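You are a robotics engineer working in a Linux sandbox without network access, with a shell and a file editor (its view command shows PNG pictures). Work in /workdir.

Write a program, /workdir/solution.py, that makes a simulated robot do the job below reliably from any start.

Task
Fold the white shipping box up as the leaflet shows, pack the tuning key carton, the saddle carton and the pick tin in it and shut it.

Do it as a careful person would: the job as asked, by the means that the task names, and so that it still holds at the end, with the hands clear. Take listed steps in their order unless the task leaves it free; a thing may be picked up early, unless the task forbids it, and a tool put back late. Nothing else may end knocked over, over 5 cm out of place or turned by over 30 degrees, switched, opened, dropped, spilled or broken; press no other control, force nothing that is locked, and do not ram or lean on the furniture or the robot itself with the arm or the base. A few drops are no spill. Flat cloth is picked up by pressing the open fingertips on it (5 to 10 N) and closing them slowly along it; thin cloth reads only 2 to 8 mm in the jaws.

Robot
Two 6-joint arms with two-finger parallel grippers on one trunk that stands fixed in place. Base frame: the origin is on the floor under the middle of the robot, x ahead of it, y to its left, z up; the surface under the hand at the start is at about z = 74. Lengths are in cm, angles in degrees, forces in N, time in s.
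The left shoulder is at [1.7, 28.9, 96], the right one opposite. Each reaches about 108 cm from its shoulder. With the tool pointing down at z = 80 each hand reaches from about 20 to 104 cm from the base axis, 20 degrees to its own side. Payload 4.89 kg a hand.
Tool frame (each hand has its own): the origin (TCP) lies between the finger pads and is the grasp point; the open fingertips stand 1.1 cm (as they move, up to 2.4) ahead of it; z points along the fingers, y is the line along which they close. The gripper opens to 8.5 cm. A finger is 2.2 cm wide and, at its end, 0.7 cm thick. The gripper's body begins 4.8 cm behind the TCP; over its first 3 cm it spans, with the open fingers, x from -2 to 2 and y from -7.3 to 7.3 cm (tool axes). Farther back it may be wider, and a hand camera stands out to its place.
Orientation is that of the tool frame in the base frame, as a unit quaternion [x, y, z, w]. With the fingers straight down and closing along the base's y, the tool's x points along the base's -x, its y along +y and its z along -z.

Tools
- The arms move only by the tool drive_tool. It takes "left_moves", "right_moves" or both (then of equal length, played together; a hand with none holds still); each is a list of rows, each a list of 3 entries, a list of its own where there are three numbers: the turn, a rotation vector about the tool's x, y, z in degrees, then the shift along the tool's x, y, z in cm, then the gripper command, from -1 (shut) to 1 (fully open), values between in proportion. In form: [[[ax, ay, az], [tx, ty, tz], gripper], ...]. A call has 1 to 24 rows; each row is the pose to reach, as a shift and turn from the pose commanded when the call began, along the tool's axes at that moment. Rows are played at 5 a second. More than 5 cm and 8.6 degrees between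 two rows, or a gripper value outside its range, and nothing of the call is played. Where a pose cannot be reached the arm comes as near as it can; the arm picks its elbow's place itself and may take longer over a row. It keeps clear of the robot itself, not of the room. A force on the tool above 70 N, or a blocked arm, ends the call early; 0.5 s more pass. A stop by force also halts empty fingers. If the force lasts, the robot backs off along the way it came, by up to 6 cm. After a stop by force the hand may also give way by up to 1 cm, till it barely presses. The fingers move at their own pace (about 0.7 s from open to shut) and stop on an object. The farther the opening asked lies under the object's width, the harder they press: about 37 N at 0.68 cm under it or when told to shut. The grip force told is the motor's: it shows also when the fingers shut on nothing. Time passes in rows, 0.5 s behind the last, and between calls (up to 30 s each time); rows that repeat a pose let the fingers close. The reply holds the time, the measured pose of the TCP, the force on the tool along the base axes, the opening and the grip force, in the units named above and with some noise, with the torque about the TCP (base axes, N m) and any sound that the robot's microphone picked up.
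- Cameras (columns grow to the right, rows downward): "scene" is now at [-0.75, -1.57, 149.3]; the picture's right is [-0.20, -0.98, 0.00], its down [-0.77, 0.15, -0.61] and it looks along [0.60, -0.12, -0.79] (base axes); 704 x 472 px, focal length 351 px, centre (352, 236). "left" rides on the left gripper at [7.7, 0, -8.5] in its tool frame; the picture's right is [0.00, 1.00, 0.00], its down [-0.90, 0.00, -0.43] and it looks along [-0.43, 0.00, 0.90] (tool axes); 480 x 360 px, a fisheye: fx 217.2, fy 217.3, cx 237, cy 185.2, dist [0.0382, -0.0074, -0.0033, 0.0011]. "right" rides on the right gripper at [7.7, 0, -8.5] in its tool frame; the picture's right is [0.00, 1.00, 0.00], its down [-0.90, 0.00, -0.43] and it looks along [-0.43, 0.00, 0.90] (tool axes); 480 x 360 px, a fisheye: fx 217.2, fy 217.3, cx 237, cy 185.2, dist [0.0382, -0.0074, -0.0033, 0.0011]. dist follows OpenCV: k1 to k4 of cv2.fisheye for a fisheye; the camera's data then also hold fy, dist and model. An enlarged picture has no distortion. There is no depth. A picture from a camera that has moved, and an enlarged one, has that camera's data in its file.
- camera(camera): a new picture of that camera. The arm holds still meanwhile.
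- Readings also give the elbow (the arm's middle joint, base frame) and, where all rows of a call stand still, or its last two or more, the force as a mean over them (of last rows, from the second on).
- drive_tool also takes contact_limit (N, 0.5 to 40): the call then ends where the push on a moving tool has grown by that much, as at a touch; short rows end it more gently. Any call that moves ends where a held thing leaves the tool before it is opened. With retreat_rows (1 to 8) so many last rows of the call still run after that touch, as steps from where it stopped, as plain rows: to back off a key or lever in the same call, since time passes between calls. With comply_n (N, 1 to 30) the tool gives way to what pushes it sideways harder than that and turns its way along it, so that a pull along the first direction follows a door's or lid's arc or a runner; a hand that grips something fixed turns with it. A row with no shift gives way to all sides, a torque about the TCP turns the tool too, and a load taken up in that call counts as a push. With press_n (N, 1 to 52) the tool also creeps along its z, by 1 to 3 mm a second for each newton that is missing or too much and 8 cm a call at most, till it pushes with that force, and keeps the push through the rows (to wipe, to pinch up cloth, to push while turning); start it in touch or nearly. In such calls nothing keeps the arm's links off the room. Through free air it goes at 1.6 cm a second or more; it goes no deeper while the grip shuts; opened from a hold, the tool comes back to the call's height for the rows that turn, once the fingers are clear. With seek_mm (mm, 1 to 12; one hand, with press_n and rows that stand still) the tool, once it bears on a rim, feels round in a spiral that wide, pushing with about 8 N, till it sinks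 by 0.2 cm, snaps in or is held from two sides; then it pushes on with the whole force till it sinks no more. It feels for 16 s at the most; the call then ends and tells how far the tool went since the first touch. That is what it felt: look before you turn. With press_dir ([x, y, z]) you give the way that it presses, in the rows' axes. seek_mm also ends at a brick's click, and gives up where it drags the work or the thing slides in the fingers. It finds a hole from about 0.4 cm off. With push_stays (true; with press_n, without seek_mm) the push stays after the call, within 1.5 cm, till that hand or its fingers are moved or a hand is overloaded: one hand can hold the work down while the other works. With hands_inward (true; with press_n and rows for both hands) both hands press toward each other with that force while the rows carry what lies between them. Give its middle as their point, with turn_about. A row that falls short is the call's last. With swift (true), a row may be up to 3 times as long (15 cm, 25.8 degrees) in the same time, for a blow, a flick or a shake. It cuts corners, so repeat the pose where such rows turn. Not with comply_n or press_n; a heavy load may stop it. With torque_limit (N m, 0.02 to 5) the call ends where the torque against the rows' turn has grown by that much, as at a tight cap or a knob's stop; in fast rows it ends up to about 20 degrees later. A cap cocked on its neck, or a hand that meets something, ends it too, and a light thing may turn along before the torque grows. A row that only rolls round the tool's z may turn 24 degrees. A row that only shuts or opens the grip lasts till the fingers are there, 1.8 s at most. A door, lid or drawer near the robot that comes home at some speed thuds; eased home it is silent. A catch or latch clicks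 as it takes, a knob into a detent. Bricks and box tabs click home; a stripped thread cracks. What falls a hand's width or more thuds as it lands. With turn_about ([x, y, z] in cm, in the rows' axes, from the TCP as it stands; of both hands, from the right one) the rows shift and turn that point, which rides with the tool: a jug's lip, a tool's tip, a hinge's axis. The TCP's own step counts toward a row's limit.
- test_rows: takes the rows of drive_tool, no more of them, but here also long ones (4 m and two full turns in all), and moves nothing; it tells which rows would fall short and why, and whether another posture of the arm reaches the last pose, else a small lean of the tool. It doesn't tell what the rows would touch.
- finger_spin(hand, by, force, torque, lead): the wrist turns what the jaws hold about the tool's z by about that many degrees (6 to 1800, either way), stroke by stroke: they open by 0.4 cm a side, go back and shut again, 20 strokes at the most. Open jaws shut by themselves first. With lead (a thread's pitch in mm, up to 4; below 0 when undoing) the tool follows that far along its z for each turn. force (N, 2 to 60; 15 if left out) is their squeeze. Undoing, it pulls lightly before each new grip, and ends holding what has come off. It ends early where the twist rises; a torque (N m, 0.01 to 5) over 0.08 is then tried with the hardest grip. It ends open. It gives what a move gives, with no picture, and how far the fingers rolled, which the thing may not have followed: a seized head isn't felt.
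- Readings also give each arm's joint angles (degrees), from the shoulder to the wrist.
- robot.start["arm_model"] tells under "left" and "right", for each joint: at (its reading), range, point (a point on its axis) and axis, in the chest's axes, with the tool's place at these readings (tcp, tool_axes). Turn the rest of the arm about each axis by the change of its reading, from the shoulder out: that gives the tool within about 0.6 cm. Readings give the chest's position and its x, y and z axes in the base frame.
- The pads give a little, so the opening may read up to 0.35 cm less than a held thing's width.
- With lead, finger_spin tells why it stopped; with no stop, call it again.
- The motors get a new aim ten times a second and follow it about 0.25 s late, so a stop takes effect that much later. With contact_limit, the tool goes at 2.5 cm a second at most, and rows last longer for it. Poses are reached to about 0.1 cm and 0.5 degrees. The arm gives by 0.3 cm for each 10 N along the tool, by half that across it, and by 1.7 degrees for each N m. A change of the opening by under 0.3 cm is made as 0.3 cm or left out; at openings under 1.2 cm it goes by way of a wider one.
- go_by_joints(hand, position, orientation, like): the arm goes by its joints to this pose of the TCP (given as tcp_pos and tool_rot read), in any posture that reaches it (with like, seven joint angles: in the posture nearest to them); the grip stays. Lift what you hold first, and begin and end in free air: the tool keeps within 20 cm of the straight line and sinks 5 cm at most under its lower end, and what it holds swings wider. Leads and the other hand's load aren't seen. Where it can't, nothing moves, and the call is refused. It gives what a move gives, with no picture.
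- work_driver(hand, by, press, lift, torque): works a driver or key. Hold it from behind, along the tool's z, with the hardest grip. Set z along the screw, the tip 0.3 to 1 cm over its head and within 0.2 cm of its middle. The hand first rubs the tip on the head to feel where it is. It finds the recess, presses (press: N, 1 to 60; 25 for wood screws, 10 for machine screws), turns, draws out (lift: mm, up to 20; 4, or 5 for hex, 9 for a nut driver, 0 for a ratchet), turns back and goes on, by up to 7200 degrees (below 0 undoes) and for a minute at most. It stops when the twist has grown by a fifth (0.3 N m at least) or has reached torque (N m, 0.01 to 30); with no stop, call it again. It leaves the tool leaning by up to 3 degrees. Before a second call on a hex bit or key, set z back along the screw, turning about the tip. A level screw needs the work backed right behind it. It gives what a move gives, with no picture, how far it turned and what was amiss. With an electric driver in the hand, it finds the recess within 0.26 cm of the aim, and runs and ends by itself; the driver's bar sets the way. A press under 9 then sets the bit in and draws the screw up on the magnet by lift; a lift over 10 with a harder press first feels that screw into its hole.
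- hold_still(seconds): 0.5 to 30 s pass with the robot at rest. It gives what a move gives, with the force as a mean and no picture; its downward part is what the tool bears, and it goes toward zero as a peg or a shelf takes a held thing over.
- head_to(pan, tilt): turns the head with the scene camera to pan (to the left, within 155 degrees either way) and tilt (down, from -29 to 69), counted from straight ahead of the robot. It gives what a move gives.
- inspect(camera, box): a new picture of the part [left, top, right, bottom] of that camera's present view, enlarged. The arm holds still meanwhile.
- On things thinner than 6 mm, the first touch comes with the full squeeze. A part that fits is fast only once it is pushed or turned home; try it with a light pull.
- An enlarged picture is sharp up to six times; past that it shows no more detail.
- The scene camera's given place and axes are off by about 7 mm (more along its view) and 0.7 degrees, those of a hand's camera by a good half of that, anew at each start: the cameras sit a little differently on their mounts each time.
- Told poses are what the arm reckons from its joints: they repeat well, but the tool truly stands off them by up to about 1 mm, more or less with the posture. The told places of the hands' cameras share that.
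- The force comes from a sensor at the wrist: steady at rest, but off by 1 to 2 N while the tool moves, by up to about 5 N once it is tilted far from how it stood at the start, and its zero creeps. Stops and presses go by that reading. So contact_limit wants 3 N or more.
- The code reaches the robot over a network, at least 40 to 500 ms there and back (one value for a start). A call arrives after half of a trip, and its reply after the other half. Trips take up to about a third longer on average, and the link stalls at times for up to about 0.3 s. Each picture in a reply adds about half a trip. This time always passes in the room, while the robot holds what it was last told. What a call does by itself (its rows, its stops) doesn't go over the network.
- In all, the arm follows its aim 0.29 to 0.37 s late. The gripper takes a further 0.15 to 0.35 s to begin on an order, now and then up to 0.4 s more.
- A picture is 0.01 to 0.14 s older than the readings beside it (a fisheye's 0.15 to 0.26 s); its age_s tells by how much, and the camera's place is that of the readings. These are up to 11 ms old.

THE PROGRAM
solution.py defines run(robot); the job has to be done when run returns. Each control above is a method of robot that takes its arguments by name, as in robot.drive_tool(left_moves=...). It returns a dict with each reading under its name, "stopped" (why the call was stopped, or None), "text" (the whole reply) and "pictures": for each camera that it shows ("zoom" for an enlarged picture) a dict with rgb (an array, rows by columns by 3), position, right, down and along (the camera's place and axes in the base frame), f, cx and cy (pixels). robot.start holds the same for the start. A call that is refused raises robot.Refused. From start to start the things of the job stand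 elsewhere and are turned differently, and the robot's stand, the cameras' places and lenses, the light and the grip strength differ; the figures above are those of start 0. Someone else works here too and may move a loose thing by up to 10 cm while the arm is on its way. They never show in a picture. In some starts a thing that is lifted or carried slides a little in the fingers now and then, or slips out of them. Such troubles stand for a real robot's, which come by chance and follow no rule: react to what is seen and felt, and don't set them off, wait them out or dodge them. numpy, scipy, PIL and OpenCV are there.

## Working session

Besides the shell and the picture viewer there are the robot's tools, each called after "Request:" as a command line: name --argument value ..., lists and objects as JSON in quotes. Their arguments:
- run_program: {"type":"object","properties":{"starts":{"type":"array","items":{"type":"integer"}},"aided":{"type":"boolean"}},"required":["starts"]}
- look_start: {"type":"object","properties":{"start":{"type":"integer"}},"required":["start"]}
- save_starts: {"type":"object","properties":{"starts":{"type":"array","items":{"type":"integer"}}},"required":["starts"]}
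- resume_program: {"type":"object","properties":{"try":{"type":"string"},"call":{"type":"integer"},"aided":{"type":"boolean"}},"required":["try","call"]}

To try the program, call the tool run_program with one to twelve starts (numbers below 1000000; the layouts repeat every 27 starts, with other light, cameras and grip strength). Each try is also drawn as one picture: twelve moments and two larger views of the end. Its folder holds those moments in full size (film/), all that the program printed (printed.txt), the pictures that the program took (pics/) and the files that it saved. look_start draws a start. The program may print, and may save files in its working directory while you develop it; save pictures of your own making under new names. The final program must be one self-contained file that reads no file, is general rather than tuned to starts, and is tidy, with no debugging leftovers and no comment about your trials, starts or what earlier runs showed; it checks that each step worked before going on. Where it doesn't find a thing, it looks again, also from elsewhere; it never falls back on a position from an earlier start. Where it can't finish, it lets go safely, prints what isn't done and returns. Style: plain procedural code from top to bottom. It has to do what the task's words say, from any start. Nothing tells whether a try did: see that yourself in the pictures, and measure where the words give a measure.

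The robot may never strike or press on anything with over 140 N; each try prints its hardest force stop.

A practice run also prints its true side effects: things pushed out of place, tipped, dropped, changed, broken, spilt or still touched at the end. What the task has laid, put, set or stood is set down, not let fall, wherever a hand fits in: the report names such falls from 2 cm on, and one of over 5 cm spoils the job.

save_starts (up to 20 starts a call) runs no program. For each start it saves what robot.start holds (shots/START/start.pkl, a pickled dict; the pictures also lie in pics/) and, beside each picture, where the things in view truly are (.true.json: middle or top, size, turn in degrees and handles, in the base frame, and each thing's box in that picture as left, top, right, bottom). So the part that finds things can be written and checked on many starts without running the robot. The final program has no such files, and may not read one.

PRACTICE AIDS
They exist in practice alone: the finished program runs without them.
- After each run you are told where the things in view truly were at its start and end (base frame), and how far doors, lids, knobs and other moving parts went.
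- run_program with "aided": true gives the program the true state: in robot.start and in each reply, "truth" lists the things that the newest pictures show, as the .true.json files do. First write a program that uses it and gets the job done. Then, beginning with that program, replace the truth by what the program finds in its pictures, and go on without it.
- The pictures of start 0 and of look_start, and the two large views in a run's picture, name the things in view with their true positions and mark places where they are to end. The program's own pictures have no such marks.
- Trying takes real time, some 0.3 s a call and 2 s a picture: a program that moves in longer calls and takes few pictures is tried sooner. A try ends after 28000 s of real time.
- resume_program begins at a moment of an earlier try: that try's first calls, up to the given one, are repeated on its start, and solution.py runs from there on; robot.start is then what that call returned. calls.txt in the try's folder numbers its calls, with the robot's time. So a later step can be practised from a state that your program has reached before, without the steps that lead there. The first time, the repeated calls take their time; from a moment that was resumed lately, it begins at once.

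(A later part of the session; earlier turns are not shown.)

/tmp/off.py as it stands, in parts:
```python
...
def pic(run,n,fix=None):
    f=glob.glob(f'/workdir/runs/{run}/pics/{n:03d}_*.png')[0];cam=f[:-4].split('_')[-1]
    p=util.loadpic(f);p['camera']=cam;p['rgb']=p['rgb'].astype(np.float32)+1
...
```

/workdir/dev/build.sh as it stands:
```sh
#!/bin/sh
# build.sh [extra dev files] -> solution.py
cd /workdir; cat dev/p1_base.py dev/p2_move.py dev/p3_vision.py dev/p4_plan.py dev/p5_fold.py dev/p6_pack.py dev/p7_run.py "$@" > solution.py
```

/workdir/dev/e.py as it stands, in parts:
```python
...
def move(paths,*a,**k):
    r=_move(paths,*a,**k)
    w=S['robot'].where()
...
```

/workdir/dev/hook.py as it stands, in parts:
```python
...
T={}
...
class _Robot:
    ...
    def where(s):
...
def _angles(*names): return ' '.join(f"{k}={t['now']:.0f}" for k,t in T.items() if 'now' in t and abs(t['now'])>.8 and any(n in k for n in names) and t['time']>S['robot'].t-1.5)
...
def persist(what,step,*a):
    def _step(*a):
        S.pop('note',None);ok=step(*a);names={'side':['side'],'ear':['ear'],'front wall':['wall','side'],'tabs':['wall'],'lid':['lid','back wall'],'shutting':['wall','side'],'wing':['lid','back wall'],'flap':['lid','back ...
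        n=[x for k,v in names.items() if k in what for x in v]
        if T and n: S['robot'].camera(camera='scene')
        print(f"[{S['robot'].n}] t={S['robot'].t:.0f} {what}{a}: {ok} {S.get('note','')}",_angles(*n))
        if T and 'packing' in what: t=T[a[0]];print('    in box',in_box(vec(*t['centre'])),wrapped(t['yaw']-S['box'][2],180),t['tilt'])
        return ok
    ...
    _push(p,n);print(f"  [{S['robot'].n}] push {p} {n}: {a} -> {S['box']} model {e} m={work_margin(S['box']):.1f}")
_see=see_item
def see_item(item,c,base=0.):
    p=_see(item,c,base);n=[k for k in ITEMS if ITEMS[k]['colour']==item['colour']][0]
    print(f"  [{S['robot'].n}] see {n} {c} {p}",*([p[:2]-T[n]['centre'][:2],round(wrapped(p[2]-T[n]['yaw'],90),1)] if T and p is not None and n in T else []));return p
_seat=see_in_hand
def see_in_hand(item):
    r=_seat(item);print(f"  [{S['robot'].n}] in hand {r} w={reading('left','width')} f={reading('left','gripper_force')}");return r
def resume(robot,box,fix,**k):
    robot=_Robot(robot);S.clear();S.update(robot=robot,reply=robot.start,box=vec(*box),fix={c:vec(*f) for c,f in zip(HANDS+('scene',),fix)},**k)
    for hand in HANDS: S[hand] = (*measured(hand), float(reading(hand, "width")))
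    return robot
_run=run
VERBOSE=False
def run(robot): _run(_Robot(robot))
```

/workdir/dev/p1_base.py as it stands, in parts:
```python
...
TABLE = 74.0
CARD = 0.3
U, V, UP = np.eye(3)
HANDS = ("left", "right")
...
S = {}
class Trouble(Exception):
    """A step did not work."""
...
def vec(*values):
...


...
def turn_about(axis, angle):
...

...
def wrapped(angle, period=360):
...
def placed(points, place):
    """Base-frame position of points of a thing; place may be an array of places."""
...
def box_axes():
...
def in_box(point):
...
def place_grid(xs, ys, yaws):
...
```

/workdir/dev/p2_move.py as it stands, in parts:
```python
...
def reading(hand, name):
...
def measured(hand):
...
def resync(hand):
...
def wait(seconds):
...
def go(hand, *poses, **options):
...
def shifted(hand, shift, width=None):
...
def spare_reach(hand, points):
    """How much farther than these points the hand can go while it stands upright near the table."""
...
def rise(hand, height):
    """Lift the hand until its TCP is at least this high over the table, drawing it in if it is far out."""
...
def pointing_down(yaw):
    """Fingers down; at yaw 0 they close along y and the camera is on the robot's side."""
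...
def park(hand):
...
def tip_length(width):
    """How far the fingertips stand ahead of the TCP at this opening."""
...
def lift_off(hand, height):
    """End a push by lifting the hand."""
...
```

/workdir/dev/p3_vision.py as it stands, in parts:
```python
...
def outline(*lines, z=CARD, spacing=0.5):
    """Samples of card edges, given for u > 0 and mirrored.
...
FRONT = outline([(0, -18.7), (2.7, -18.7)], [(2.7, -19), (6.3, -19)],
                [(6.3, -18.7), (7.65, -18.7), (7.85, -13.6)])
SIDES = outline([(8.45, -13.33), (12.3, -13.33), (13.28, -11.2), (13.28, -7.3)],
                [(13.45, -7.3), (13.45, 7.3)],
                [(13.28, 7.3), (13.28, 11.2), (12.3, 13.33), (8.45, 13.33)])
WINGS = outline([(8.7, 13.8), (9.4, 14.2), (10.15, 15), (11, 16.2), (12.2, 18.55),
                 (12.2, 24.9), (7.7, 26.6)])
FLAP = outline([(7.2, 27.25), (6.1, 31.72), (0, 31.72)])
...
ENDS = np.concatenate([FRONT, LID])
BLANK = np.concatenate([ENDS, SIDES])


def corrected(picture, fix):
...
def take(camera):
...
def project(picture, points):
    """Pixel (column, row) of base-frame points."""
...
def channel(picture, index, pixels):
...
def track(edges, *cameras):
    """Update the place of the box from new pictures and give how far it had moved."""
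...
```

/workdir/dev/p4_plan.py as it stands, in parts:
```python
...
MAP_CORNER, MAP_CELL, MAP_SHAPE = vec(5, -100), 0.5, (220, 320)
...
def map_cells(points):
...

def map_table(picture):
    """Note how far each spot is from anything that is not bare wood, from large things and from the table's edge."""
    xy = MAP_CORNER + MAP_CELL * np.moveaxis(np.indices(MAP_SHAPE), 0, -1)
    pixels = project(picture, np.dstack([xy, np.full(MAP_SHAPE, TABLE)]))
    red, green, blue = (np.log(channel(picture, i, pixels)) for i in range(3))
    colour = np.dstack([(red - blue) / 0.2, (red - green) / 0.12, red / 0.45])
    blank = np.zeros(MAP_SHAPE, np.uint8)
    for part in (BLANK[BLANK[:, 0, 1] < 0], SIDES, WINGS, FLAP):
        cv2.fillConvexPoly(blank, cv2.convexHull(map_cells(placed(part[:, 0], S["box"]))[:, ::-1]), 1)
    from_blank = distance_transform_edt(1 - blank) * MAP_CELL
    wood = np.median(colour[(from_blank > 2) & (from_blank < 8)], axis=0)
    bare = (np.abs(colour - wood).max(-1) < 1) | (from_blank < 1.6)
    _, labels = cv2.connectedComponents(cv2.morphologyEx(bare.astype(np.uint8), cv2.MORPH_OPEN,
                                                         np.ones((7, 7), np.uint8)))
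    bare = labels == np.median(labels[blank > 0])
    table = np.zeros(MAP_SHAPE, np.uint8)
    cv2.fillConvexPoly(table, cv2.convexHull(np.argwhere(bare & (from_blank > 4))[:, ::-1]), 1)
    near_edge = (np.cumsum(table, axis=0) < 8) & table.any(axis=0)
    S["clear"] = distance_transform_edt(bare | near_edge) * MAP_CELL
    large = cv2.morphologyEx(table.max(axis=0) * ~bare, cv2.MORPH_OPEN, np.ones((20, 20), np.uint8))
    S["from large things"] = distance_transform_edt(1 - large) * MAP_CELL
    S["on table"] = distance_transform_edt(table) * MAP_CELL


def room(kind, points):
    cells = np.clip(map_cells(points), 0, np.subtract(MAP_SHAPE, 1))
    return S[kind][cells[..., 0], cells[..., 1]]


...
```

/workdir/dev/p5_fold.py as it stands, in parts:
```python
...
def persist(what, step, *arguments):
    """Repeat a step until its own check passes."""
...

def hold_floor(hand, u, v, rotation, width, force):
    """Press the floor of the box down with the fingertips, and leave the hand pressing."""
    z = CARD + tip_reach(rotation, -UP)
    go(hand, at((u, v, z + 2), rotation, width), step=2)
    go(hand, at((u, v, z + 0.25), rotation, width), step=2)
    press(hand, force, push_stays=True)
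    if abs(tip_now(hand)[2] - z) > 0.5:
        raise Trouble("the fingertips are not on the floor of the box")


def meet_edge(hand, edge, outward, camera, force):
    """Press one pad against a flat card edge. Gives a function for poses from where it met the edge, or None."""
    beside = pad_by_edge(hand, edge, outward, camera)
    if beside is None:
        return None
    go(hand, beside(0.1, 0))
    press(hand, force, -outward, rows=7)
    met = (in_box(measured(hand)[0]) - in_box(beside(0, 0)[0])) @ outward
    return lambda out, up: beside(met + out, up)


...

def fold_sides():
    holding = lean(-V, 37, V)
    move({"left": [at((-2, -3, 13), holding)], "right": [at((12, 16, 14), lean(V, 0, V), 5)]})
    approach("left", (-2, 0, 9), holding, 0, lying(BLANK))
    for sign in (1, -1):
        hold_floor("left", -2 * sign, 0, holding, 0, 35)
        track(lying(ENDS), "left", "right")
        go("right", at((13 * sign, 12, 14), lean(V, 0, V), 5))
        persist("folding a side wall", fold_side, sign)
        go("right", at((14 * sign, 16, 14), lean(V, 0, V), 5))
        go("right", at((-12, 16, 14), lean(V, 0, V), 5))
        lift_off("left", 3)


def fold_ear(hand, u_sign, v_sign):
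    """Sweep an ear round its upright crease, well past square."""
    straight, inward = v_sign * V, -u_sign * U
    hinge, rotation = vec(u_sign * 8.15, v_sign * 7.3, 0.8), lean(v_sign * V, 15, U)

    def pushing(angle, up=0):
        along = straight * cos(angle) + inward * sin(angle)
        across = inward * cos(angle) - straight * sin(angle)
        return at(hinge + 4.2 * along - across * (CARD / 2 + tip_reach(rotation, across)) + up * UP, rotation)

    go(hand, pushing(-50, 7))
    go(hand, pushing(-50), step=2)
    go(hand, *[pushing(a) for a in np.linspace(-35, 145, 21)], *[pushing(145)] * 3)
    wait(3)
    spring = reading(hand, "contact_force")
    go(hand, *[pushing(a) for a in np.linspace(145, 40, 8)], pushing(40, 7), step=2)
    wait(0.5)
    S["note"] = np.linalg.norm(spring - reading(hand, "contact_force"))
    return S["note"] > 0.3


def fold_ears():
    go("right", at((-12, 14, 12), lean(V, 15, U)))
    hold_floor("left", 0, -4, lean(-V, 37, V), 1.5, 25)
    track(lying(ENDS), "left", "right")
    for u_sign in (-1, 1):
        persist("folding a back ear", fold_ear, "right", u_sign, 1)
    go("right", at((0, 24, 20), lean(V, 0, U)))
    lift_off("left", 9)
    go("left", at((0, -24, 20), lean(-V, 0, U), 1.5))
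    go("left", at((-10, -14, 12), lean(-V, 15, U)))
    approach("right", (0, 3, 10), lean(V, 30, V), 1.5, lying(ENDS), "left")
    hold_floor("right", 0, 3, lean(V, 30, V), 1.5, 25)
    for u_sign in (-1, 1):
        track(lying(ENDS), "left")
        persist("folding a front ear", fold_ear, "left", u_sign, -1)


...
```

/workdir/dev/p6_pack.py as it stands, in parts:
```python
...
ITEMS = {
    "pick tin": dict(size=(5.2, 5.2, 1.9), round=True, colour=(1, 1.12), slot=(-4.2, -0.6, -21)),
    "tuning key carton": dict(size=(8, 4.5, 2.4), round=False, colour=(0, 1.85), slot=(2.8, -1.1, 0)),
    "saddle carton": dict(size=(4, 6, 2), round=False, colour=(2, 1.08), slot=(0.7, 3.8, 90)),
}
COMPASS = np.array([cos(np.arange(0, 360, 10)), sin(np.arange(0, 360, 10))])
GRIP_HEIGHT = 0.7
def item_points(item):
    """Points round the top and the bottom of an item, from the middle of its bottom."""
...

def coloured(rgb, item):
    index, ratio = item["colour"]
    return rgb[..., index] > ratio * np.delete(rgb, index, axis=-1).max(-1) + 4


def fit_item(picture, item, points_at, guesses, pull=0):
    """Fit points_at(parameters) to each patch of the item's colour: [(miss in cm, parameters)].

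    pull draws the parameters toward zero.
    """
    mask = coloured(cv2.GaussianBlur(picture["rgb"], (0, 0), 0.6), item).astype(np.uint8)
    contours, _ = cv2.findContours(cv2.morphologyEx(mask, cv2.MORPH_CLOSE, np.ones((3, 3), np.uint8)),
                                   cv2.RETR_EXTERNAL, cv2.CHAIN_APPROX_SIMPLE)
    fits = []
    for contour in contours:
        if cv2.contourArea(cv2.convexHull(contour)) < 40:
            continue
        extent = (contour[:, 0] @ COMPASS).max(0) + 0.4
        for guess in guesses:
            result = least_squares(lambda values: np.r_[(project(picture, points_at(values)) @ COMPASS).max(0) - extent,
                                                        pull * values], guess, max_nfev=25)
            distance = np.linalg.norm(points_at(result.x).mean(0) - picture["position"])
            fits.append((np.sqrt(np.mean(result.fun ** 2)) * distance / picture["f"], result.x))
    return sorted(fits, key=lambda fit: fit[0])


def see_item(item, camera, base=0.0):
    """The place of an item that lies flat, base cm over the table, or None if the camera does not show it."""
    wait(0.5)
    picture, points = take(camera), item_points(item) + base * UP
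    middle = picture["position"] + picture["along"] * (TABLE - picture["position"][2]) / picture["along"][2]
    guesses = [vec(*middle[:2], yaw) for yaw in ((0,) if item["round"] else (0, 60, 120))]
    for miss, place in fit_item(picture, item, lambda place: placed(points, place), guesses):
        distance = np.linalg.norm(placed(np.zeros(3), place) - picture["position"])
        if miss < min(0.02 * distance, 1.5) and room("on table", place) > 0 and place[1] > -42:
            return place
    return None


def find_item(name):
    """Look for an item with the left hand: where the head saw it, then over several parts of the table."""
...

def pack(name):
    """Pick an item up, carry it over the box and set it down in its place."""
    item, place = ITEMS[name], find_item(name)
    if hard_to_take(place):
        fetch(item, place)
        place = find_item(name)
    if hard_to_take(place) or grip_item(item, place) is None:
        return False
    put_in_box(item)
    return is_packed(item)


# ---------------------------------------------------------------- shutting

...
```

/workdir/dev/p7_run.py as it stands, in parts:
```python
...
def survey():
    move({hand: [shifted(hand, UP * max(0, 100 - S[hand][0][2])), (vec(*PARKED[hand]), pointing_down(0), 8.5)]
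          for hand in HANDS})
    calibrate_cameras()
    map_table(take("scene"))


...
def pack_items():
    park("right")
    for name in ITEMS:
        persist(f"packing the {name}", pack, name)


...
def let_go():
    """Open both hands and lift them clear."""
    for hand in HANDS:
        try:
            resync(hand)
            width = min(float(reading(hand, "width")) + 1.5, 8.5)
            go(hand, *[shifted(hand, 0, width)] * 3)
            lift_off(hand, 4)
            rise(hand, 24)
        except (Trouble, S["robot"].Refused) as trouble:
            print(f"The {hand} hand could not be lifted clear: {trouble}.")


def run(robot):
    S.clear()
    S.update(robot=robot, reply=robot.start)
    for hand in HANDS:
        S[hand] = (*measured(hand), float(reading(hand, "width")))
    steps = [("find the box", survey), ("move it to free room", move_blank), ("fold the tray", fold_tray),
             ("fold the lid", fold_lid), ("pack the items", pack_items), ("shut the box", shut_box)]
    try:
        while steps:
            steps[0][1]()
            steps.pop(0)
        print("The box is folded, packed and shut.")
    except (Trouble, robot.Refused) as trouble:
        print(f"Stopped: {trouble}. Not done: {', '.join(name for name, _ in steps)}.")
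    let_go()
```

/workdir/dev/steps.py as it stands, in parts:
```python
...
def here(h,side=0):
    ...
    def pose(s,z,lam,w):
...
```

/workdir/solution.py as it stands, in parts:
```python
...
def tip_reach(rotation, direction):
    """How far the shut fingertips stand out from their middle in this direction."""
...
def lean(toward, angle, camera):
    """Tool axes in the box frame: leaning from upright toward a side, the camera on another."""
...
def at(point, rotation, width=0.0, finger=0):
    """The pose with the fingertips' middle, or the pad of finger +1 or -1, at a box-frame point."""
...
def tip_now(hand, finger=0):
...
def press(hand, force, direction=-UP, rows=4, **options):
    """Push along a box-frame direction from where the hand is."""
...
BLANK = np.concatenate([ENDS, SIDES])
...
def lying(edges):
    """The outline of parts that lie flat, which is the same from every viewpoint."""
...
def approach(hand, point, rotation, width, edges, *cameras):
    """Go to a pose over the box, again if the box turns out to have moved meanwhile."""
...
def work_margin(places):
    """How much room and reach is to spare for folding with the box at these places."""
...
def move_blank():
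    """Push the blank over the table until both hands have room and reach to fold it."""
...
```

```bash
cd /workdir; cp -r dev /tmp/dev_048; python3 - <<'E'
s=open('dev/p6_pack.py').read()
i=s.index('def coloured(');j=s.index('# ---------------------------------------------------------------- shutting')
new='''def coloured(rgb, item):
    index, ratio = item["colour"]
    return rgb[..., index] > ratio * np.delete(rgb, index, axis=-1).max(-1) + 4


def fit_item(picture, item, points_at, guesses, pull=0):
    """Fit points_at(parameters) to each patch of the item's colour: [(miss in cm, parameters)], best first.

    pull draws the parameters toward zero.
    """
    mask = coloured(cv2.GaussianBlur(picture["rgb"], (0, 0), 0.6), item).astype(np.uint8)
    contours, _ = cv2.findContours(cv2.morphologyEx(mask, cv2.MORPH_CLOSE, np.ones((3, 3), np.uint8)),
                                   cv2.RETR_EXTERNAL, cv2.CHAIN_APPROX_SIMPLE)
    fits = []
    for contour in contours:
        if cv2.contourArea(cv2.convexHull(contour)) < 40:
            continue
        extent = (contour[:, 0] @ COMPASS).max(0) + 0.4

        def misses(values):
            return np.r_[(project(picture, points_at(values)) @ COMPASS).max(0) - extent, pull * values]

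        for guess in guesses:
            result = least_squares(misses, guess, max_nfev=25)
            distance = np.linalg.norm(points_at(result.x).mean(0) - picture["position"])
            fits.append((np.sqrt(np.mean(result.fun ** 2)) * distance / picture["f"], result.x))
    return sorted(fits, key=lambda fit: fit[0])


def see_item(item, camera):
    """The place of an item, or None if the camera does not show it, and whether it looks like lying flat."""
    wait(0.5)
    picture, points = take(camera), item_points(item)
    middle = picture["position"] + picture["along"] * (TABLE - picture["position"][2]) / picture["along"][2]
    guesses = [vec(*middle[:2], yaw) for yaw in ((0,) if item["round"] else (0, 60, 120))]
    for miss, place in fit_item(picture, item, lambda place: placed(points, place), guesses):
        if miss < 1.6 and 22 < place[0] < 112 and -42 < place[1] < S["left edge"] + 1:
            return place, miss < 0.4
    return None, False


def look_down(item, spot):
    rise("left", 20)
    go("left", (vec(min(spot[0] + 4, 80), spot[1], TABLE + 24), pointing_down(0), 8.5))
    return see_item(item, "left")


def find_item(name, likely):
    """Look for an item with the left hand: where it is likely to be, then over several parts of the table."""
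    for spot in ([] if likely is None else [likely]) + [(45, 5), (72, 12), (68, -15), (40, -15), (76, 22)]:
        place, flat = look_down(ITEMS[name], spot)
        if place is not None and np.linalg.norm(place[:2] - spot[:2]) > 4:
            place, flat = look_down(ITEMS[name], place)
        if place is not None:
            return place, flat
    raise Trouble(f"the {name} is not to be seen")


def hard_to_take(places):
    """Whether the upright left hand cannot reach these places or would brush the leaflet there."""
    return (spare_reach("left", places) < 2) | (room("from large things", places) < 10)


def free_spot(place):
    """A place near this one where there is room round an item and it is easy to take."""
    spots = place_grid(np.arange(40, 85.0), np.arange(-20, 25.0), [place[2]])
    free = np.minimum(room("clear", spots), np.linalg.norm(spots[:, :2] - S["box"][:2], axis=1) - 13)
    return spots[np.argmax(np.minimum(free, 6) - 0.08 * np.linalg.norm(spots - place, axis=1)
                           - 10 * hard_to_take(spots + (3, -1, 0)))]


def gripping(item, place, height, width, tilt):
    """The left hand's pose at an item, the fingertips this high. A tilted hand leans toward its shoulder."""
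    if tilt:
        yaw = -30 if item["round"] else np.clip(wrapped(place[2] + 35, 180) - 35, -65, -15)
    else:
        yaw = 0 if item["round"] else wrapped(place[2] - 10, 180) + 10
    rotation = pointing_down(yaw) @ turn_about(V, -tilt)
    return vec(*place[:2], TABLE + height) - rotation[:, 2] * tip_length(item["size"][1]), rotation, width


def item_held():
    """Whether something keeps the left jaws from closing to the opening asked."""
    return reading("left", "width") > S["left"][2] + 0.15


def grip_item(item, place, tilt=0):
    """Grip an item gently, after two closer looks at it. Gives where it lies, or None."""
    width = item["size"][1]
    wide = min(width + 2.2, 8.5)
    for height, limit in ((11, 6), (6.5, 1.5)):
        go("left", gripping(item, place, height, wide, tilt))
        seen, _ = see_item(item, "left")
        if seen is None or np.linalg.norm(seen[:2] - place[:2]) > limit:
            return None
        place = vec(*seen[:2], place[2] + wrapped(seen[2] - place[2], 180))
    go("left", gripping(item, place, 4, wide, tilt), step=2)
    if go("left", gripping(item, place, GRIP_HEIGHT, wide, tilt), step=1, contact_limit=4):
        go("left", *[gripping(item, place, GRIP_HEIGHT, width - 0.35, tilt)] * 4)
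        if item_held():
            return place
    go("left", *[shifted("left", 0, wide)] * 3, shifted("left", 8 * UP, wide), step=2)
    return None


def carry(*poses, **options):
    return go("left", *poses, carrying=True, **options) and item_held()


def carry_to(pose):
    """Carry an item straight back before going sideways, so that it does not cut the leaflet's corner."""
    position = S["left"][0]
    return carry((vec(pose[0][0], position[1], pose[0][2]), *pose[1:]), pose, step=3)


def set_down(item, pose_at):
    """Lower the held item by pose_at(height) until it touches, then open a little and lift the hand."""
    if carry(pose_at(0.5), step=0.5, contact_limit=4):
        carry(pose_at(-1.2), step=0.12, contact_limit=3)
    loose = item["size"][1] + 0.7
    go("left", *[shifted("left", 0, loose)] * 4, shifted("left", 9 * UP, loose), step=1.5)


def fetch(item, place):
    """Take an item with the hand leaning back and set it down on a free spot. Gives where it should now be."""
    along, across, height = item["size"]
    if abs(wrapped(place[2] + 35, 180)) > 45 + 2 * (along - across):
        item, place = dict(item, size=(across, along, height)), place + (0, 0, 90)
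    tilt = np.clip(10 - 2 * spare_reach("left", place), 25, 35)
    gripped = grip_item(item, place, tilt)
    if gripped is None:
        return place
    spot = free_spot(gripped)

    def over(point, height):
        return gripping(item, point, GRIP_HEIGHT + height, S["left"][2], tilt)

    if carry(over(gripped, 3.5), step=2) and carry_to(over(spot, 3.5)):
        set_down(item, lambda height: over(spot, height))
    return spot


def drag(place, goal):
    """Press the shut fingertips on an item and draw it toward a goal; this also lays a tumbled item flat."""
    def over(height):
        return vec(*place[:2], TABLE + height + tip_length(0)), pointing_down(0), 0

    shift = vec(*(goal[:2] - place[:2]), 0)
    shift *= min(1, 6 / (np.linalg.norm(shift) + 1e-6))
    go("left", over(9.5))
    if not go("left", over(1), step=1, contact_limit=3):
        go("left", shifted("left", shift), step=0.3, press_n=4)
    lift_off("left", 8)


def seat_in_hand(item, values):
    """The middle of the item's bottom and its axes in the tool frame, given how it has slid and tipped."""
    axes = turn_about(V, values[2]) @ np.diag([1.0, -1, -1])
    middle = vec(values[0], 0, values[1] + tip_length(item["size"][1]) + GRIP_HEIGHT - item["size"][2] / 2)
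    return middle - axes[:, 2] * item["size"][2] / 2, axes


def see_in_hand(item):
    """How far the item has slid along the tool's x and z and tipped about its y, or None."""
    def points_at(values):
        bottom, axes = seat_in_hand(item, values)
        return position + (bottom + item_points(item) @ axes.T) @ rotation.T

    wait(0.5)
    position, rotation = measured("left")
    fits = fit_item(take("left"), item, points_at, [np.zeros(3)], pull=vec(0, 0, 1))
    if fits and fits[0][0] < 0.3 and np.all(np.abs(fits[0][1]) < (3.5, 2.5, 60)):
        return fits[0][1]
    return None


def over_slot(item, slid, height):
    """The left hand's pose that holds the item level, this high over its place on the box floor."""
    u, v, turn = item["slot"]
    bottom, axes = seat_in_hand(item, slid)
    rotation = box_axes() @ turn_about(UP, turn) @ axes.T
    return placed(vec(u, v, CARD + height), S["box"]) - rotation @ bottom, rotation, S["left"][2]


def put_in_box(item):
    """Lift the gripped item over the box and lower it into its place, watching how it sits in the fingers."""
    def slid_by(last):
        now = see_in_hand(item)
        return last if now is None else now - (0 if gripped is None else gripped)

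    gripped = see_in_hand(item)
    if not carry(shifted("left", 7 * UP), step=2):
        return
    slid = slid_by(np.zeros(3))
    if not carry_to(over_slot(item, slid, 6.5)):
        return
    track(tray, "left", "scene")
    slid = slid_by(slid)
    if carry(over_slot(item, slid, 6.5)) and carry(over_slot(item, slid, 2.8), step=1, contact_limit=4):
        slid = slid_by(slid)
    if item_held():
        set_down(item, lambda height: over_slot(item, slid, height))


def spots_in_box(points, place):
    """The u and v of points of a thing that lies at this place."""
    return np.array([in_box(point)[:2] for point in placed(points, place)])


def close_to_tray(item, place):
    """Whether the open fingers would come down on the tray's wall if they took the item here."""
    fingers = vec((0, 1, 0), (0, -1, 0)) * (item["size"][1] / 2 + 4)
    spots = spots_in_box(fingers, place * (1, 1, not item["round"]))
    return np.abs(spots).max(axis=1).min() < 8.3


def pack(name):
    """Bring an item to its place in the box, looking at it anew after each move."""
    item = ITEMS[name]
    park("left")
    map_table(FLOOR)
    likely, failed_grips = see_item(item, "scene")[0], 0
    for attempt in range(10):
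        place, flat = find_item(name, likely)
        track(tray, "left", "scene") if np.linalg.norm(place[:2] - S["box"][:2]) < 18 else None
        corners, slot = spots_in_box(item_points(item), place), placed(vec(*item["slot"][:2], 0), S["box"])
        likely = place
        if np.abs(corners.mean(axis=0)).max() < 7.5:
            neat = flat and np.linalg.norm(place[:2] - slot[:2]) < 1
            if np.all(np.abs(corners - (0, 0.4)) < (7.5, 6.8)) and (neat or attempt > 6):
                return
            drag(place, slot)
        elif hard_to_take(place):
            likely = fetch(item, place)
        elif not flat or failed_grips == 2 or close_to_tray(item, place):
            drag(place, free_spot(place))
            failed_grips = 0
        elif grip_item(item, place) is None:
            failed_grips += 1
        else:
            put_in_box(item)
            likely = slot
    raise Trouble(f"the {name} does not come to lie in the box")


'''
new=new.replace('''        track(tray, "left", "scene") if np.linalg.norm(place[:2] - S["box"][:2]) < 18 else None
''','''        if np.linalg.norm(place[:2] - S["box"][:2]) < 14:
            track(tray, "left", "scene")
''')
s=s[:i]+new+s[j:]
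open('dev/p6_pack.py','w').write(s)

s=open('dev/p4_plan.py').read()
i=s.index('def map_table(');j=s.index('def room(')
s=s[:i]+'''def map_table(*outlines):
    """Note how far each spot is from anything but bare wood or the box, from large things and from the table's edge."""
    picture = take("scene")
    xy = MAP_CORNER + MAP_CELL * np.moveaxis(np.indices(MAP_SHAPE), 0, -1)
    pixels = project(picture, np.dstack([xy, np.full(MAP_SHAPE, TABLE)]))
    red, green, blue = (np.log(channel(picture, i, pixels)) for i in range(3))
    colour = np.dstack([(red - blue) / 0.2, (red - green) / 0.12, red / 0.45])
    box = np.zeros(MAP_SHAPE, np.uint8)
    for edges in outlines:
        cv2.fillConvexPoly(box, cv2.convexHull(map_cells(placed(edges[:, 0], S["box"]))[:, ::-1]), 1)
    from_box = distance_transform_edt(1 - box) * MAP_CELL
    ring = colour[(from_box > 2) & (from_box < 8)]
    wood = np.median(ring[ring[:, 0] > np.median(ring[:, 0]) - 0.5], axis=0)
    covered = ((np.abs(colour - wood).max(-1) > 1) & (from_box > 1.6)).astype(np.uint8)
    _, labels = cv2.connectedComponents(cv2.morphologyEx(1 - covered, cv2.MORPH_OPEN, np.ones((7, 7), np.uint8)))
    bare = labels == np.median(labels[box > 0])
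    table = np.zeros(MAP_SHAPE, np.uint8)
    cv2.fillConvexPoly(table, cv2.convexHull(np.argwhere(bare & (from_box > 4))[:, ::-1]), 1)
    near_edge = (np.cumsum(table, axis=0) < 8) & table.any(axis=0)
    large = cv2.morphologyEx(table.max(axis=0) * covered, cv2.MORPH_OPEN, np.ones((20, 20), np.uint8))
    S["clear"] = distance_transform_edt(bare | near_edge) * MAP_CELL
    S["from large things"] = distance_transform_edt(1 - large) * MAP_CELL
    S["on table"] = distance_transform_edt(table) * MAP_CELL
    S["left edge"] = xy[table > 0, 1].max()


'''+s[j:]
open('dev/p4_plan.py','w').write(s)

s=open('dev/p3_vision.py').read()
s=s.replace('''BLANK = np.concatenate([ENDS, SIDES])
''','''BLANK = np.concatenate([ENDS, SIDES])
FLOOR = outline([(8.15, -7.65), (8.15, 7.65)])
''')
open('dev/p3_vision.py','w').write(s)

s=open('dev/p7_run.py').read()
s=s.replace('''    map_table(take("scene"))
''','''    map_table(np.concatenate([FRONT, FLOOR]), SIDES, WINGS, FLAP)
''').replace('''        persist(f"packing the {name}", pack, name)
''','''        pack(name)
''')
s=s.replace('''    """Open both hands and lift them clear."""
    for hand in HANDS:
        try:
            resync(hand)
''','''    """Set down an item that is still held, open both hands and lift them clear."""
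    for hand in HANDS:
        try:
            resync(hand)
            if hand == "left" and item_held() and reading(hand, "width") > 3:
                go(hand, shifted(hand, UP * (TABLE - S[hand][0][2])), step=0.5, contact_limit=4)
''')
open('dev/p7_run.py','w').write(s)
E
cat > /tmp/t8.py <<'E'
exec(open('/tmp/off.py').read())
rows=[]
for r,n,box,parts in(('044_start26',41,(60.94,-14.74,77.39),None),('044_start20',41,(64.39,-13.26,82.82),None),('044_start20',451,(54,-17,178),1),('044_start8',514,(54,-18,178),1)):
    p=pic(r,n);S['box']=vec(*box);take=lambda c:p
    map_table(*([FLOOR] if parts else [np.concatenate([FRONT, FLOOR]), SIDES, WINGS, FLAP]));print(S['left edge'])
    xy = MAP_CORNER + MAP_CELL * np.moveaxis(np.indices(MAP_SHAPE), 0, -1)
    px=project(p,np.dstack([xy,np.full(MAP_SHAPE,TABLE)]));im=np.dstack([channel(p,i,px) for i in(2,1,0)]).astype(np.uint8)
    m=np.dstack([(S[k]>0)*200 for k in('clear','from large things','on table')]).astype(np.uint8)
    rows.append(np.vstack([im[::-1,::-1],m[::-1,::-1]]))
cv2.imwrite('/tmp/a.png',np.hstack(rows))
E
python3 /tmp/t8.py
```

```text
12.5
22.5
22.5
7.5
```

View /tmp/a.png

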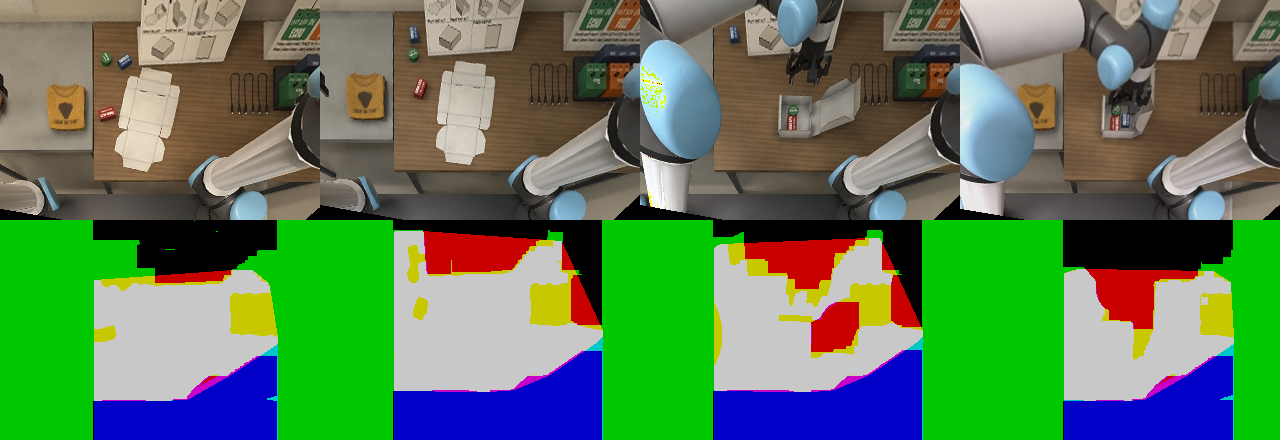

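```bash
cd /workdir; python3 - <<'E'
s=open('dev/p5_fold.py').read()
i=s.index('def hold_floor(');j=s.index('def meet_edge(')
s=s[:i]+'''def hold_floor(hand, u, v, rotation, width, force):
    """Press the floor of the box down with the fingertips, and leave the hand pressing."""
    z = CARD + tip_reach(rotation, -UP)
    for _ in range(3):
        go(hand, at((u, v, z + 2), rotation, width), step=2)
        go(hand, at((u, v, z + 0.25), rotation, width), step=2)
        press(hand, force, push_stays=True)
        if track(lying(ENDS), "left", "right") < 1.5 and abs(tip_now(hand)[2] - z) < 0.5:
            return
        lift_off(hand, 9)
        go(hand, at((u, v, 9), rotation, width))
    raise Trouble("the fingertips do not come down on the floor of the box")


'''+s[j:]
i=s.index('def fold_sides(');j=s.index('def fold_ear(')
s=s[:i]+'''def hold_blank(rotation):
    """Hold the blank down where there is room to fold it."""
    move_blank()
    move({"left": [at((-2, -3, 13), rotation)], "right": [at((12, 16, 14), lean(V, 0, V), 5)]})
    approach("left", (-2, 0, 9), rotation, 0, lying(BLANK))
    hold_floor("left", -2, 0, rotation, 0, 35)
    if work_margin(S["box"]) > -2:
        return True
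    lift_off("left", 15)
    return False


def fold_sides():
    holding = lean(-V, 37, V)
    persist("holding the flat box down", hold_blank, holding)
    for sign in (1, -1):
        if sign < 0:
            hold_floor("left", 2, 0, holding, 0, 35)
        go("right", at((13 * sign, 12, 14), lean(V, 0, V), 5))
        persist("folding a side wall", fold_side, sign)
        go("right", at((14 * sign, 16, 14), lean(V, 0, V), 5))
        go("right", at((-12, 16, 14), lean(V, 0, V), 5))
        lift_off("left", 3)


'''+s[j:]
s=s.replace('''    hold_floor("left", 0, -4, lean(-V, 37, V), 1.5, 25)
    track(lying(ENDS), "left", "right")
''','''    hold_floor("left", 0, -4, lean(-V, 37, V), 1.5, 25)
''')
s=s.replace('''    for u_sign in (-1, 1):
        track(lying(ENDS), "left")
        persist("folding a front ear", fold_ear, "left", u_sign, -1)
''','''    for u_sign in (-1, 1):
        persist("folding a front ear", fold_ear, "left", u_sign, -1)
        track(lying(ENDS), "left")
''')
open('dev/p5_fold.py','w').write(s)
s=open('dev/p7_run.py').read()
s=s.replace('''("find the box", survey), ("move it to free room", move_blank), ("fold the tray", fold_tray),
             ("fold the lid", fold_lid), ("pack the items", pack_items), ("shut the box", shut_box)]''','''("find the box", survey), ("fold the tray", fold_tray), ("fold the lid", fold_lid),
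             ("pack the items", pack_items), ("shut the box", shut_box)]''')
open('dev/p7_run.py','w').write(s)
s=open('dev/hook.py').read()
i=s.index('_see=see_item');j=s.index('_seat=')
s=s[:i]+'''_see=see_item
def see_item(item,c):
    p,fl=_see(item,c);n=[k for k in ITEMS if ITEMS[k]['colour']==item['colour']][0]
    if 'grip_item' not in S['robot'].where() or p is None: print(f"  [{S['robot'].n}] see {n[:3]} {c} {p if p is None else np.round(p,1)} {'' if fl else 'NOTFLAT'}",*([np.round(p[:2]-T[n]['centre'][:2],1),'z',T[n]['centre'][2],'t',T[n]['tilt']] if T and p is not None and n in T else []))
    return p,fl
_pack=pack
def pack(n):
    _pack(n);t=T.get(n);print(f"[{S['robot'].n}] t={S['robot'].t:.0f} packed {n}",*([in_box(vec(*t['centre'])),round(wrapped(t['yaw']-S['box'][2],180)),t['tilt']] if t else []))
_drag=drag
def drag(p,g):
    print(f"  [{S['robot'].n}] drag {p[:2]} -> {g[:2]}");_drag(p,g)
_fetch=fetch
def fetch(i,p):
    r=_fetch(i,p);print(f"  [{S['robot'].n}] fetch {p} -> {r}");return r
_shut=shut_lid
def shut_lid():
    r=_shut();print(f"[{S['robot'].n}] t={S['robot'].t:.0f} shut {r} {S.get('note')}",_angles('lid','back wall'));return r
'''+s[j:]
s=s.replace('''r=_seat(item);print(f"  [{S['robot'].n}] in hand {r} w={reading('left','width')} f={reading('left','gripper_force')}");return r''','''r=_seat(item)
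    if r is None or (np.abs(r-(-.2,.4,1))>(.4,.5,4)).any(): print(f"  [{S['robot'].n}] in hand {r} w={reading('left','width')} f={reading('left','gripper_force')}")
    return r''')
s=s.replace('''{what}{a}: {ok}''','''{what}{a if 'holding' not in what else ''}: {ok}''')
open('dev/hook.py','w').write(s)
E
grep -n "folding the flap" -A2 runs/044_start8/printed.txt; sed -n '306,316p' runs/044_start8/calls.txt
cat > dev/e.py <<'E'
DROP={1:-7.0,0:-8.0,2:-6.6}
_carry_to=carry_to
def carry_to(pose):
    k=CUR[0]
    if 'put_in_box' in S['robot'].where() and k in DROP:
        v=DROP.pop(k);p=in_box(pose[0]);q=placed(vec(p[0],v,p[2]),S['box'])
        _carry_to((q,*pose[1:]));go('left',*[shifted('left',0,8.5)]*4);S['left']=(*S['left'][:2],8.5);print('  dropped');return False
    return _carry_to(pose)
CUR=[0]
def run(robot):
    robot=resume(robot,(54,-18.1,178),[[-0.23,0.21,-0.5,0.07,-0.05,-0.2],[0.35,-0.06,0.37,0.21,0.06,-0.05],[0.1,-0.34,-0.01,0.03,-0.26,-0.27]])
    park('right')
    for n in ITEMS:
        CUR[0]=ITEMS[n]['colour'][0];pack(n)
    shut_lid()
E
dev/build.sh dev/hook.py dev/e.py; python3 -m pyflakes solution.py 2>/dev/null | head
```

```text
22:[309] t=550 folding the flap(): True  right lid wing=89 lid=3 lid flap=52 left lid wing=90
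23-  [313] see pick tin scene None
24-  [317] see pick tin left [ 91.89  -2.44 -40.  ] [-0.01 -0.04] -12.0
306 543.1 s hold_still
307 547.4 s drive_tool
308 550.2 s drive_tool
309 550.3 s camera
310 553.3 s drive_tool
311 555.4 s drive_tool
312 556.5 s hold_still
313 556.6 s camera
314 557.8 s drive_tool
315 559.7 s drive_tool
316 560.8 s hold_still
```

Request:
resume_program --try "044_start8" --call 310 --aided true

```text
start 8: the program crashed; ended at 930 s after 277 calls; force stops 0; side effects: po picks was dropped, not set down; pick tin was let fall 6 cm into its place; picture: runs/049_start8/film.png
truly, at the start (base frame, cm): white shipping box middle [68.1, -27.9, 74.1], turned 179.0 degrees; tuning key carton middle [50.2, -2.0, 75.2], turned 162.0 degrees; white shipping box inside top [68.1, -28.0, 74.3], turned 179.0 degrees; saddle carton middle [66.7, -1.0, 75.0], turned -142.0 degrees; pick tin middle [91.9, -2.4, 74.9], turned -28.0 degrees; folded yellow t-shirt middle [60.2, 20.5, 77.1], turned -89.0 degrees; white shipping box right back ear middle [57.1, -37.9, 74.1], turned to 0.0 degrees (shut 90.0, open 0.0); white shipping box right side middle [57.3, -27.7, 74.1], turned to -0.0 degrees (shut 90.0, open 0.0); folded yellow t-shirt middle [60.5, 20.9, 75.0], turned -91.0 degrees; white shipping box right lid wing middle [58.0, -48.1, 74.1], turned to 0.0 degrees (shut 90.0, open 0.0); white shipping box back wall middle [67.9, -38.2, 74.1], turned to -0.0 degrees (shut 90.0, open 0.0); white shipping box right front ear middle [57.5, -17.4, 74.1], turned to -0.0 degrees (shut 90.0, open 0.0); white shipping box lid middle [67.7, -48.0, 74.1], turned to 0.0 degrees (shut 90.0, open 0.0); white shipping box front wall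 middle [68.3, -17.5, 74.1], turned to -0.0 degrees (shut 90.0, open 0.0); white shipping box wall top middle [68.3, -14.6, 74.1], turned to -0.0 degrees (shut 90.0, open 0.0); black power plug middle [59.4, -60.8, 74.6], turned -90.0 degrees
truly, at the end (base frame, cm): white shipping box middle [53.7, -17.7, 74.1], turned 176.0 degrees; tuning key carton middle [50.7, -16.7, 75.5], turned 175.0 degrees; white shipping box inside top [53.7, -17.8, 74.3], turned 176.0 degrees; saddle carton middle [53.4, -13.2, 76.5], turned -5.0 degrees; pick tin middle [58.1, -17.0, 75.2], turned 44.0 degrees; white shipping box wall top middle [54.2, -10.3, 79.5], turned to 85.7 degrees (shut 90.0, open 0.0); white shipping box right back ear middle [48.0, -24.9, 76.8], turned to 86.0 degrees (shut 90.0, open 0.0); white shipping box right side middle [45.6, -17.2, 76.8], turned to 89.9 degrees (shut 90.0, open 0.0); white shipping box left back ear middle [58.5, -25.5, 76.8], turned to 86.2 degrees (shut 90.0, open 0.0); white shipping box inner wall middle [54.2, -10.7, 76.9], turned to 93.5 degrees (shut 90.0, open 0.0); white shipping box left side middle [61.9, -18.2, 76.8], turned to 90.0 degrees (shut 90.0, open 0.0); white shipping box front wall middle [54.2, -10.0, 76.8], turned to 89.5 degrees (shut 90.0, open 0.0); white shipping box back wall middle [53.1, -27.4, 75.8], turned to 37.6 degrees (shut 90.0, open 0.0); white shipping box lid middle [52.6, -35.0, 82.0], turned to 2.1 degrees (shut 90.0, open 0.0); white shipping box right lid wing middle [45.0, -33.5, 83.7], turned to 89.0 degrees (shut 90.0, open 0.0); white shipping box left lid wing middle [60.4, -34.5, 83.7], turned to 89.5 degrees (shut 90.0, open 0.0)
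truly, parts that move: white shipping box right back ear turns from 90 (shut) to 0 (open) degrees: 0 at the start, -51.3 to 147.4 on the way, 86 at the end; white shipping box right side turns from 90 (shut) to 0 (open) degrees: -0 at the start, -0 to 152.6 on the way, 89.9 at the end; white shipping box right lid wing turns from 90 (shut) to 0 (open) degrees: 0 at the start, 0 to 150.1 on the way, 89 at the end; white shipping box back wall turns from 90 (shut) to 0 (open) degrees: -0 at the start, -0 to 40 on the way, 37.6 at the end; white shipping box right front ear turns from 90 (shut) to 0 (open) degrees: -0 at the start, -51.4 to 145 on the way, 89.6 at the end; white shipping box lid turns from 90 (shut) to 0 (open) degrees: 0 at the start, -3.2 to 13.1 on the way, 2.1 at the end; white shipping box front wall turns from 90 (shut) to 0 (open) degrees: -0 at the start, -0 to 90.5 on the way, 89.5 at the end; white shipping box wall top turns from 90 (shut) to 0 (open) degrees: -0 at the start, -0 to 98.2 on the way, 85.7 at the end
3.91 -17.64 176.46] moved 0.02 err [0.21 0.06 0.46] sup 44 ['pack:1252']
  [229] drag [ 53.56 -13.37] -> [ 52.98 -21.39]
    [231] stopped in row 7 (left hand): the force on the tool changed by as much as was asked; the c pack:1473>pack:1259>drag:1476>drag:1177
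  [237] see sad left [ 53.6 -13.3  82.4]  [ 0.2 -0.2] z 76.5 t 128
  [240] track ('left', 'scene') [ 53.91 -17.64 176.45] moved 0.01 err [0.21 0.06 0.45] sup 52 ['pack:1252']
  [240] drag [ 53.57 -13.28] -> [ 52.97 -21.39]
    [242] stopped in row 7 (left hand): the force on the tool changed by as much as was asked; the c pack:1473>pack:1259>drag:1476>drag:1177
  [248] see sad left [ 53.6 -13.3  82.7]  [ 0.2 -0.2] z 76.5 t 129
  [251] track ('left', 'scene') [ 53.9  -17.63 176.47] moved 0.01 err [0.2  0.07 0.47] sup 46 ['pack:1252']
  [251] drag [ 53.57 -13.32] -> [ 52.97 -21.38]
    [253] stopped in row 7 (left hand): the force on the tool changed by as much as was asked; the c pack:1473>pack:1259>drag:1476>drag:1177
  [259] see sad left [ 53.6 -13.3  83.1]  [ 0.2 -0.1] z 76.5 t 130
  [262] track ('left', 'scene') [ 53.91 -17.62 176.44] moved 0.02 err [0.21 0.08 0.44] sup 48 ['pack:1252']
  [262] drag [ 53.56 -13.31] -> [ 52.98 -21.37]
    [264] stopped in row 7 (left hand): the force on the tool changed by as much as was asked; the c pack:1473>pack:1259>drag:1476>drag:1177
  [270] see sad left [ 53.6 -13.3  83.2]  [ 0.2 -0.1] z 76.5 t 131
  [273] track ('left', 'scene') [ 53.89 -17.63 176.58] moved 0.06 err [0.19 0.07 0.58] sup 48 ['pack:1252']
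  [273] drag [ 53.56 -13.35] -> [ 52.97 -21.39]
    [275] stopped in row 7 (left hand): the force on the tool changed by as much as was asked; the c pack:1473>pack:1259>drag:1476>drag:1177
Traceback (most recent call last):
  File "solution.py", line 1508, in run
    CUR[0]=ITEMS[n]['colour'][0];pack(n)
                                 ~~~~^^^
  File "solution.py", line 1473, in pack
    _pack(n);t=T.get(n);print(f"[{S['robot'].n}] t={S['robot'].t:.0f} packed {n}",*([in_box(vec(*t['centre'])),round(wrapped(t['yaw']-S['box'][2],180)),t['tilt']] if t else []))
    ~~~~~^^^
  File "solution.py", line 1270, in pack
    raise Trouble(f"the {name} does not come to lie in the box")
<run_path>.Trouble: the saddle carton does not come to lie in the box
```

```bash
cd /workdir; grep -v "track\|stopped in row" runs/049_start8/printed.txt | cut -c1-150 | head -70; ls runs/049_start8/pics | grep left.png | tr '\n' ' '
```

```text
  [6] see pic scene [91.9 -2.5 66.6] NOTFLAT [-0.  -0.1] z 74.9 t 0
  [9] see pic left [ 92.   -2.4 -37.2]  [ 0.1 -0. ] z 74.9 t 0
  [23] fetch [ 91.96  -2.4  -37.17] -> [81.    2.    1.33]
  [27] see pic left [ 80.8   2.1 -44.8]  [ 0.  -0.1] z 75.0 t 0
  dropped
  [47] see pic left [ 58.4 -15.7 -34.1]  [0.1 0. ] z 75.2 t 180
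  [50] drag [ 58.37 -15.69] -> [ 58.18 -17.57]
  [58] see pic left [ 58.2 -17.4  -5.1]  [ 0.1 -0.1] z 75.2 t 180
[61] t=634 packed pick tin [-4.15 -0.89  1.2 ] 48 180
  [65] see tun scene [ 50.5  -2.1 161.4]  [ 0.3 -0.1] z 75.2 t 0
  [68] see tun left [ 50.4  -2.2 162.2]  [ 0.2 -0.2] z 75.2 t 0
  dropped
  [88] see tun left [ 51.3  -4.9 174.9]  [ 0.1 -0. ] z 75.2 t 180
  [91] see tun left [51.3 -5.  -4.1]  [ 0.1 -0.1] z 75.2 t 180
  [94] drag [51.3  -4.98] -> [40. -5.]
  [102] see tun left [45.4 -5.  -4.4]  [ 0.1 -0. ] z 75.2 t 180
  [105] see tun left [45.4 -5.1 -4.6]  [ 0.1 -0.1] z 75.2 t 180
  [118] see tun left [45.4 -5.1 -4.9]  [ 0.1 -0.1] z 75.2 t 180
  [149] see tun left [ 50.8 -16.4  -3.3]  [ 0.1 -0. ] z 75.5 t 180
[152] t=739 packed tuning key carton [ 3.28 -1.02  1.5 ] 0 180
  [156] see sad scene [ 66.6  -1.  133.8] NOTFLAT [-0.1 -0. ] z 75.0 t 0
  [159] see sad left [ 66.8  -1.1 -52.1]  [ 0.1 -0.1] z 75.0 t 0
  dropped
  [179] see sad left [ 53.7 -12.9  83. ] NOTFLAT [0.3 0.1] z 76.5 t 123
  [182] see sad left [ 53.6 -13.3  84.6]  [ 0.2 -0.3] z 76.5 t 123
  [185] drag [ 53.6 -13.3] -> [ 52.98 -21.37]
  [193] see sad left [ 53.6 -13.3  84.2]  [ 0.2 -0.3] z 76.5 t 124
  [196] drag [ 53.61 -13.3 ] -> [ 52.99 -21.39]
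  [204] see sad left [ 53.6 -13.3  84.5]  [ 0.2 -0.2] z 76.5 t 124
  [207] drag [ 53.62 -13.27] -> [ 52.96 -21.37]
  [215] see sad left [ 53.6 -13.3  83.6]  [ 0.2 -0.2] z 76.5 t 125
  [218] drag [ 53.61 -13.32] -> [ 52.96 -21.38]
  [226] see sad left [ 53.6 -13.4  84.1]  [ 0.2 -0.2] z 76.5 t 127
  [229] drag [ 53.56 -13.37] -> [ 52.98 -21.39]
  [237] see sad left [ 53.6 -13.3  82.4]  [ 0.2 -0.2] z 76.5 t 128
  [240] drag [ 53.57 -13.28] -> [ 52.97 -21.39]
  [248] see sad left [ 53.6 -13.3  82.7]  [ 0.2 -0.2] z 76.5 t 129
  [251] drag [ 53.57 -13.32] -> [ 52.97 -21.38]
  [259] see sad left [ 53.6 -13.3  83.1]  [ 0.2 -0.1] z 76.5 t 130
  [262] drag [ 53.56 -13.31] -> [ 52.98 -21.37]
  [270] see sad left [ 53.6 -13.3  83.2]  [ 0.2 -0.1] z 76.5 t 131
  [273] drag [ 53.56 -13.35] -> [ 52.97 -21.39]
Traceback (most recent call last):
  File "solution.py", line 1508, in run
    CUR[0]=ITEMS[n]['colour'][0];pack(n)
                                 ~~~~^^^
  File "solution.py", line 1473, in pack
    _pack(n);t=T.get(n);print(f"[{S['robot'].n}] t={S['robot'].t:.0f} packed {n}",*([in_box(vec(*t['centre'])),round(wrapped(t['yaw']-S['box'][2],180)
    ~~~~~^^^
  File "solution.py", line 1270, in pack
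    raise Trouble(f"the {name} does not come to lie in the box")
<run_path>.Trouble: the saddle carton does not come to lie in the box
367_left.png 370_left.png 373_left.png 386_left.png 389_left.png 392_left.png 397_left.png 400_left.png 406_left.png 408_left.png 417_left.png 419_left.png 427_left.png 430_left.png 433_left.png 438_left.png 441_left.png 447_left.png 450_left.png 452_left.png 461_left.png 464_left.png 467_left.png 470_left.png 477_left.png 481_left.png 484_left.png 489_left.png 492_left.png 495_left.png 498_left.png 502_left.png 509_left.png 511_left.png 519_left.png 522_left.png 525_left.png 530_left.png 533_left.png 539_left.png 542_left.png 544_left.png 553_left.png 555_left.png 564_left.png 566_left.png 575_left.png 577_left.png 586_left.png 588_left.png 597_left.png 599_left.png 608_left.png 610_left.png 619_left.png 621_left.png 630_left.png 632_left.png 
```

```bash
cd /workdir; python3 dev/tile.py 049_start8 3 406 542 630
```

```text
3
```

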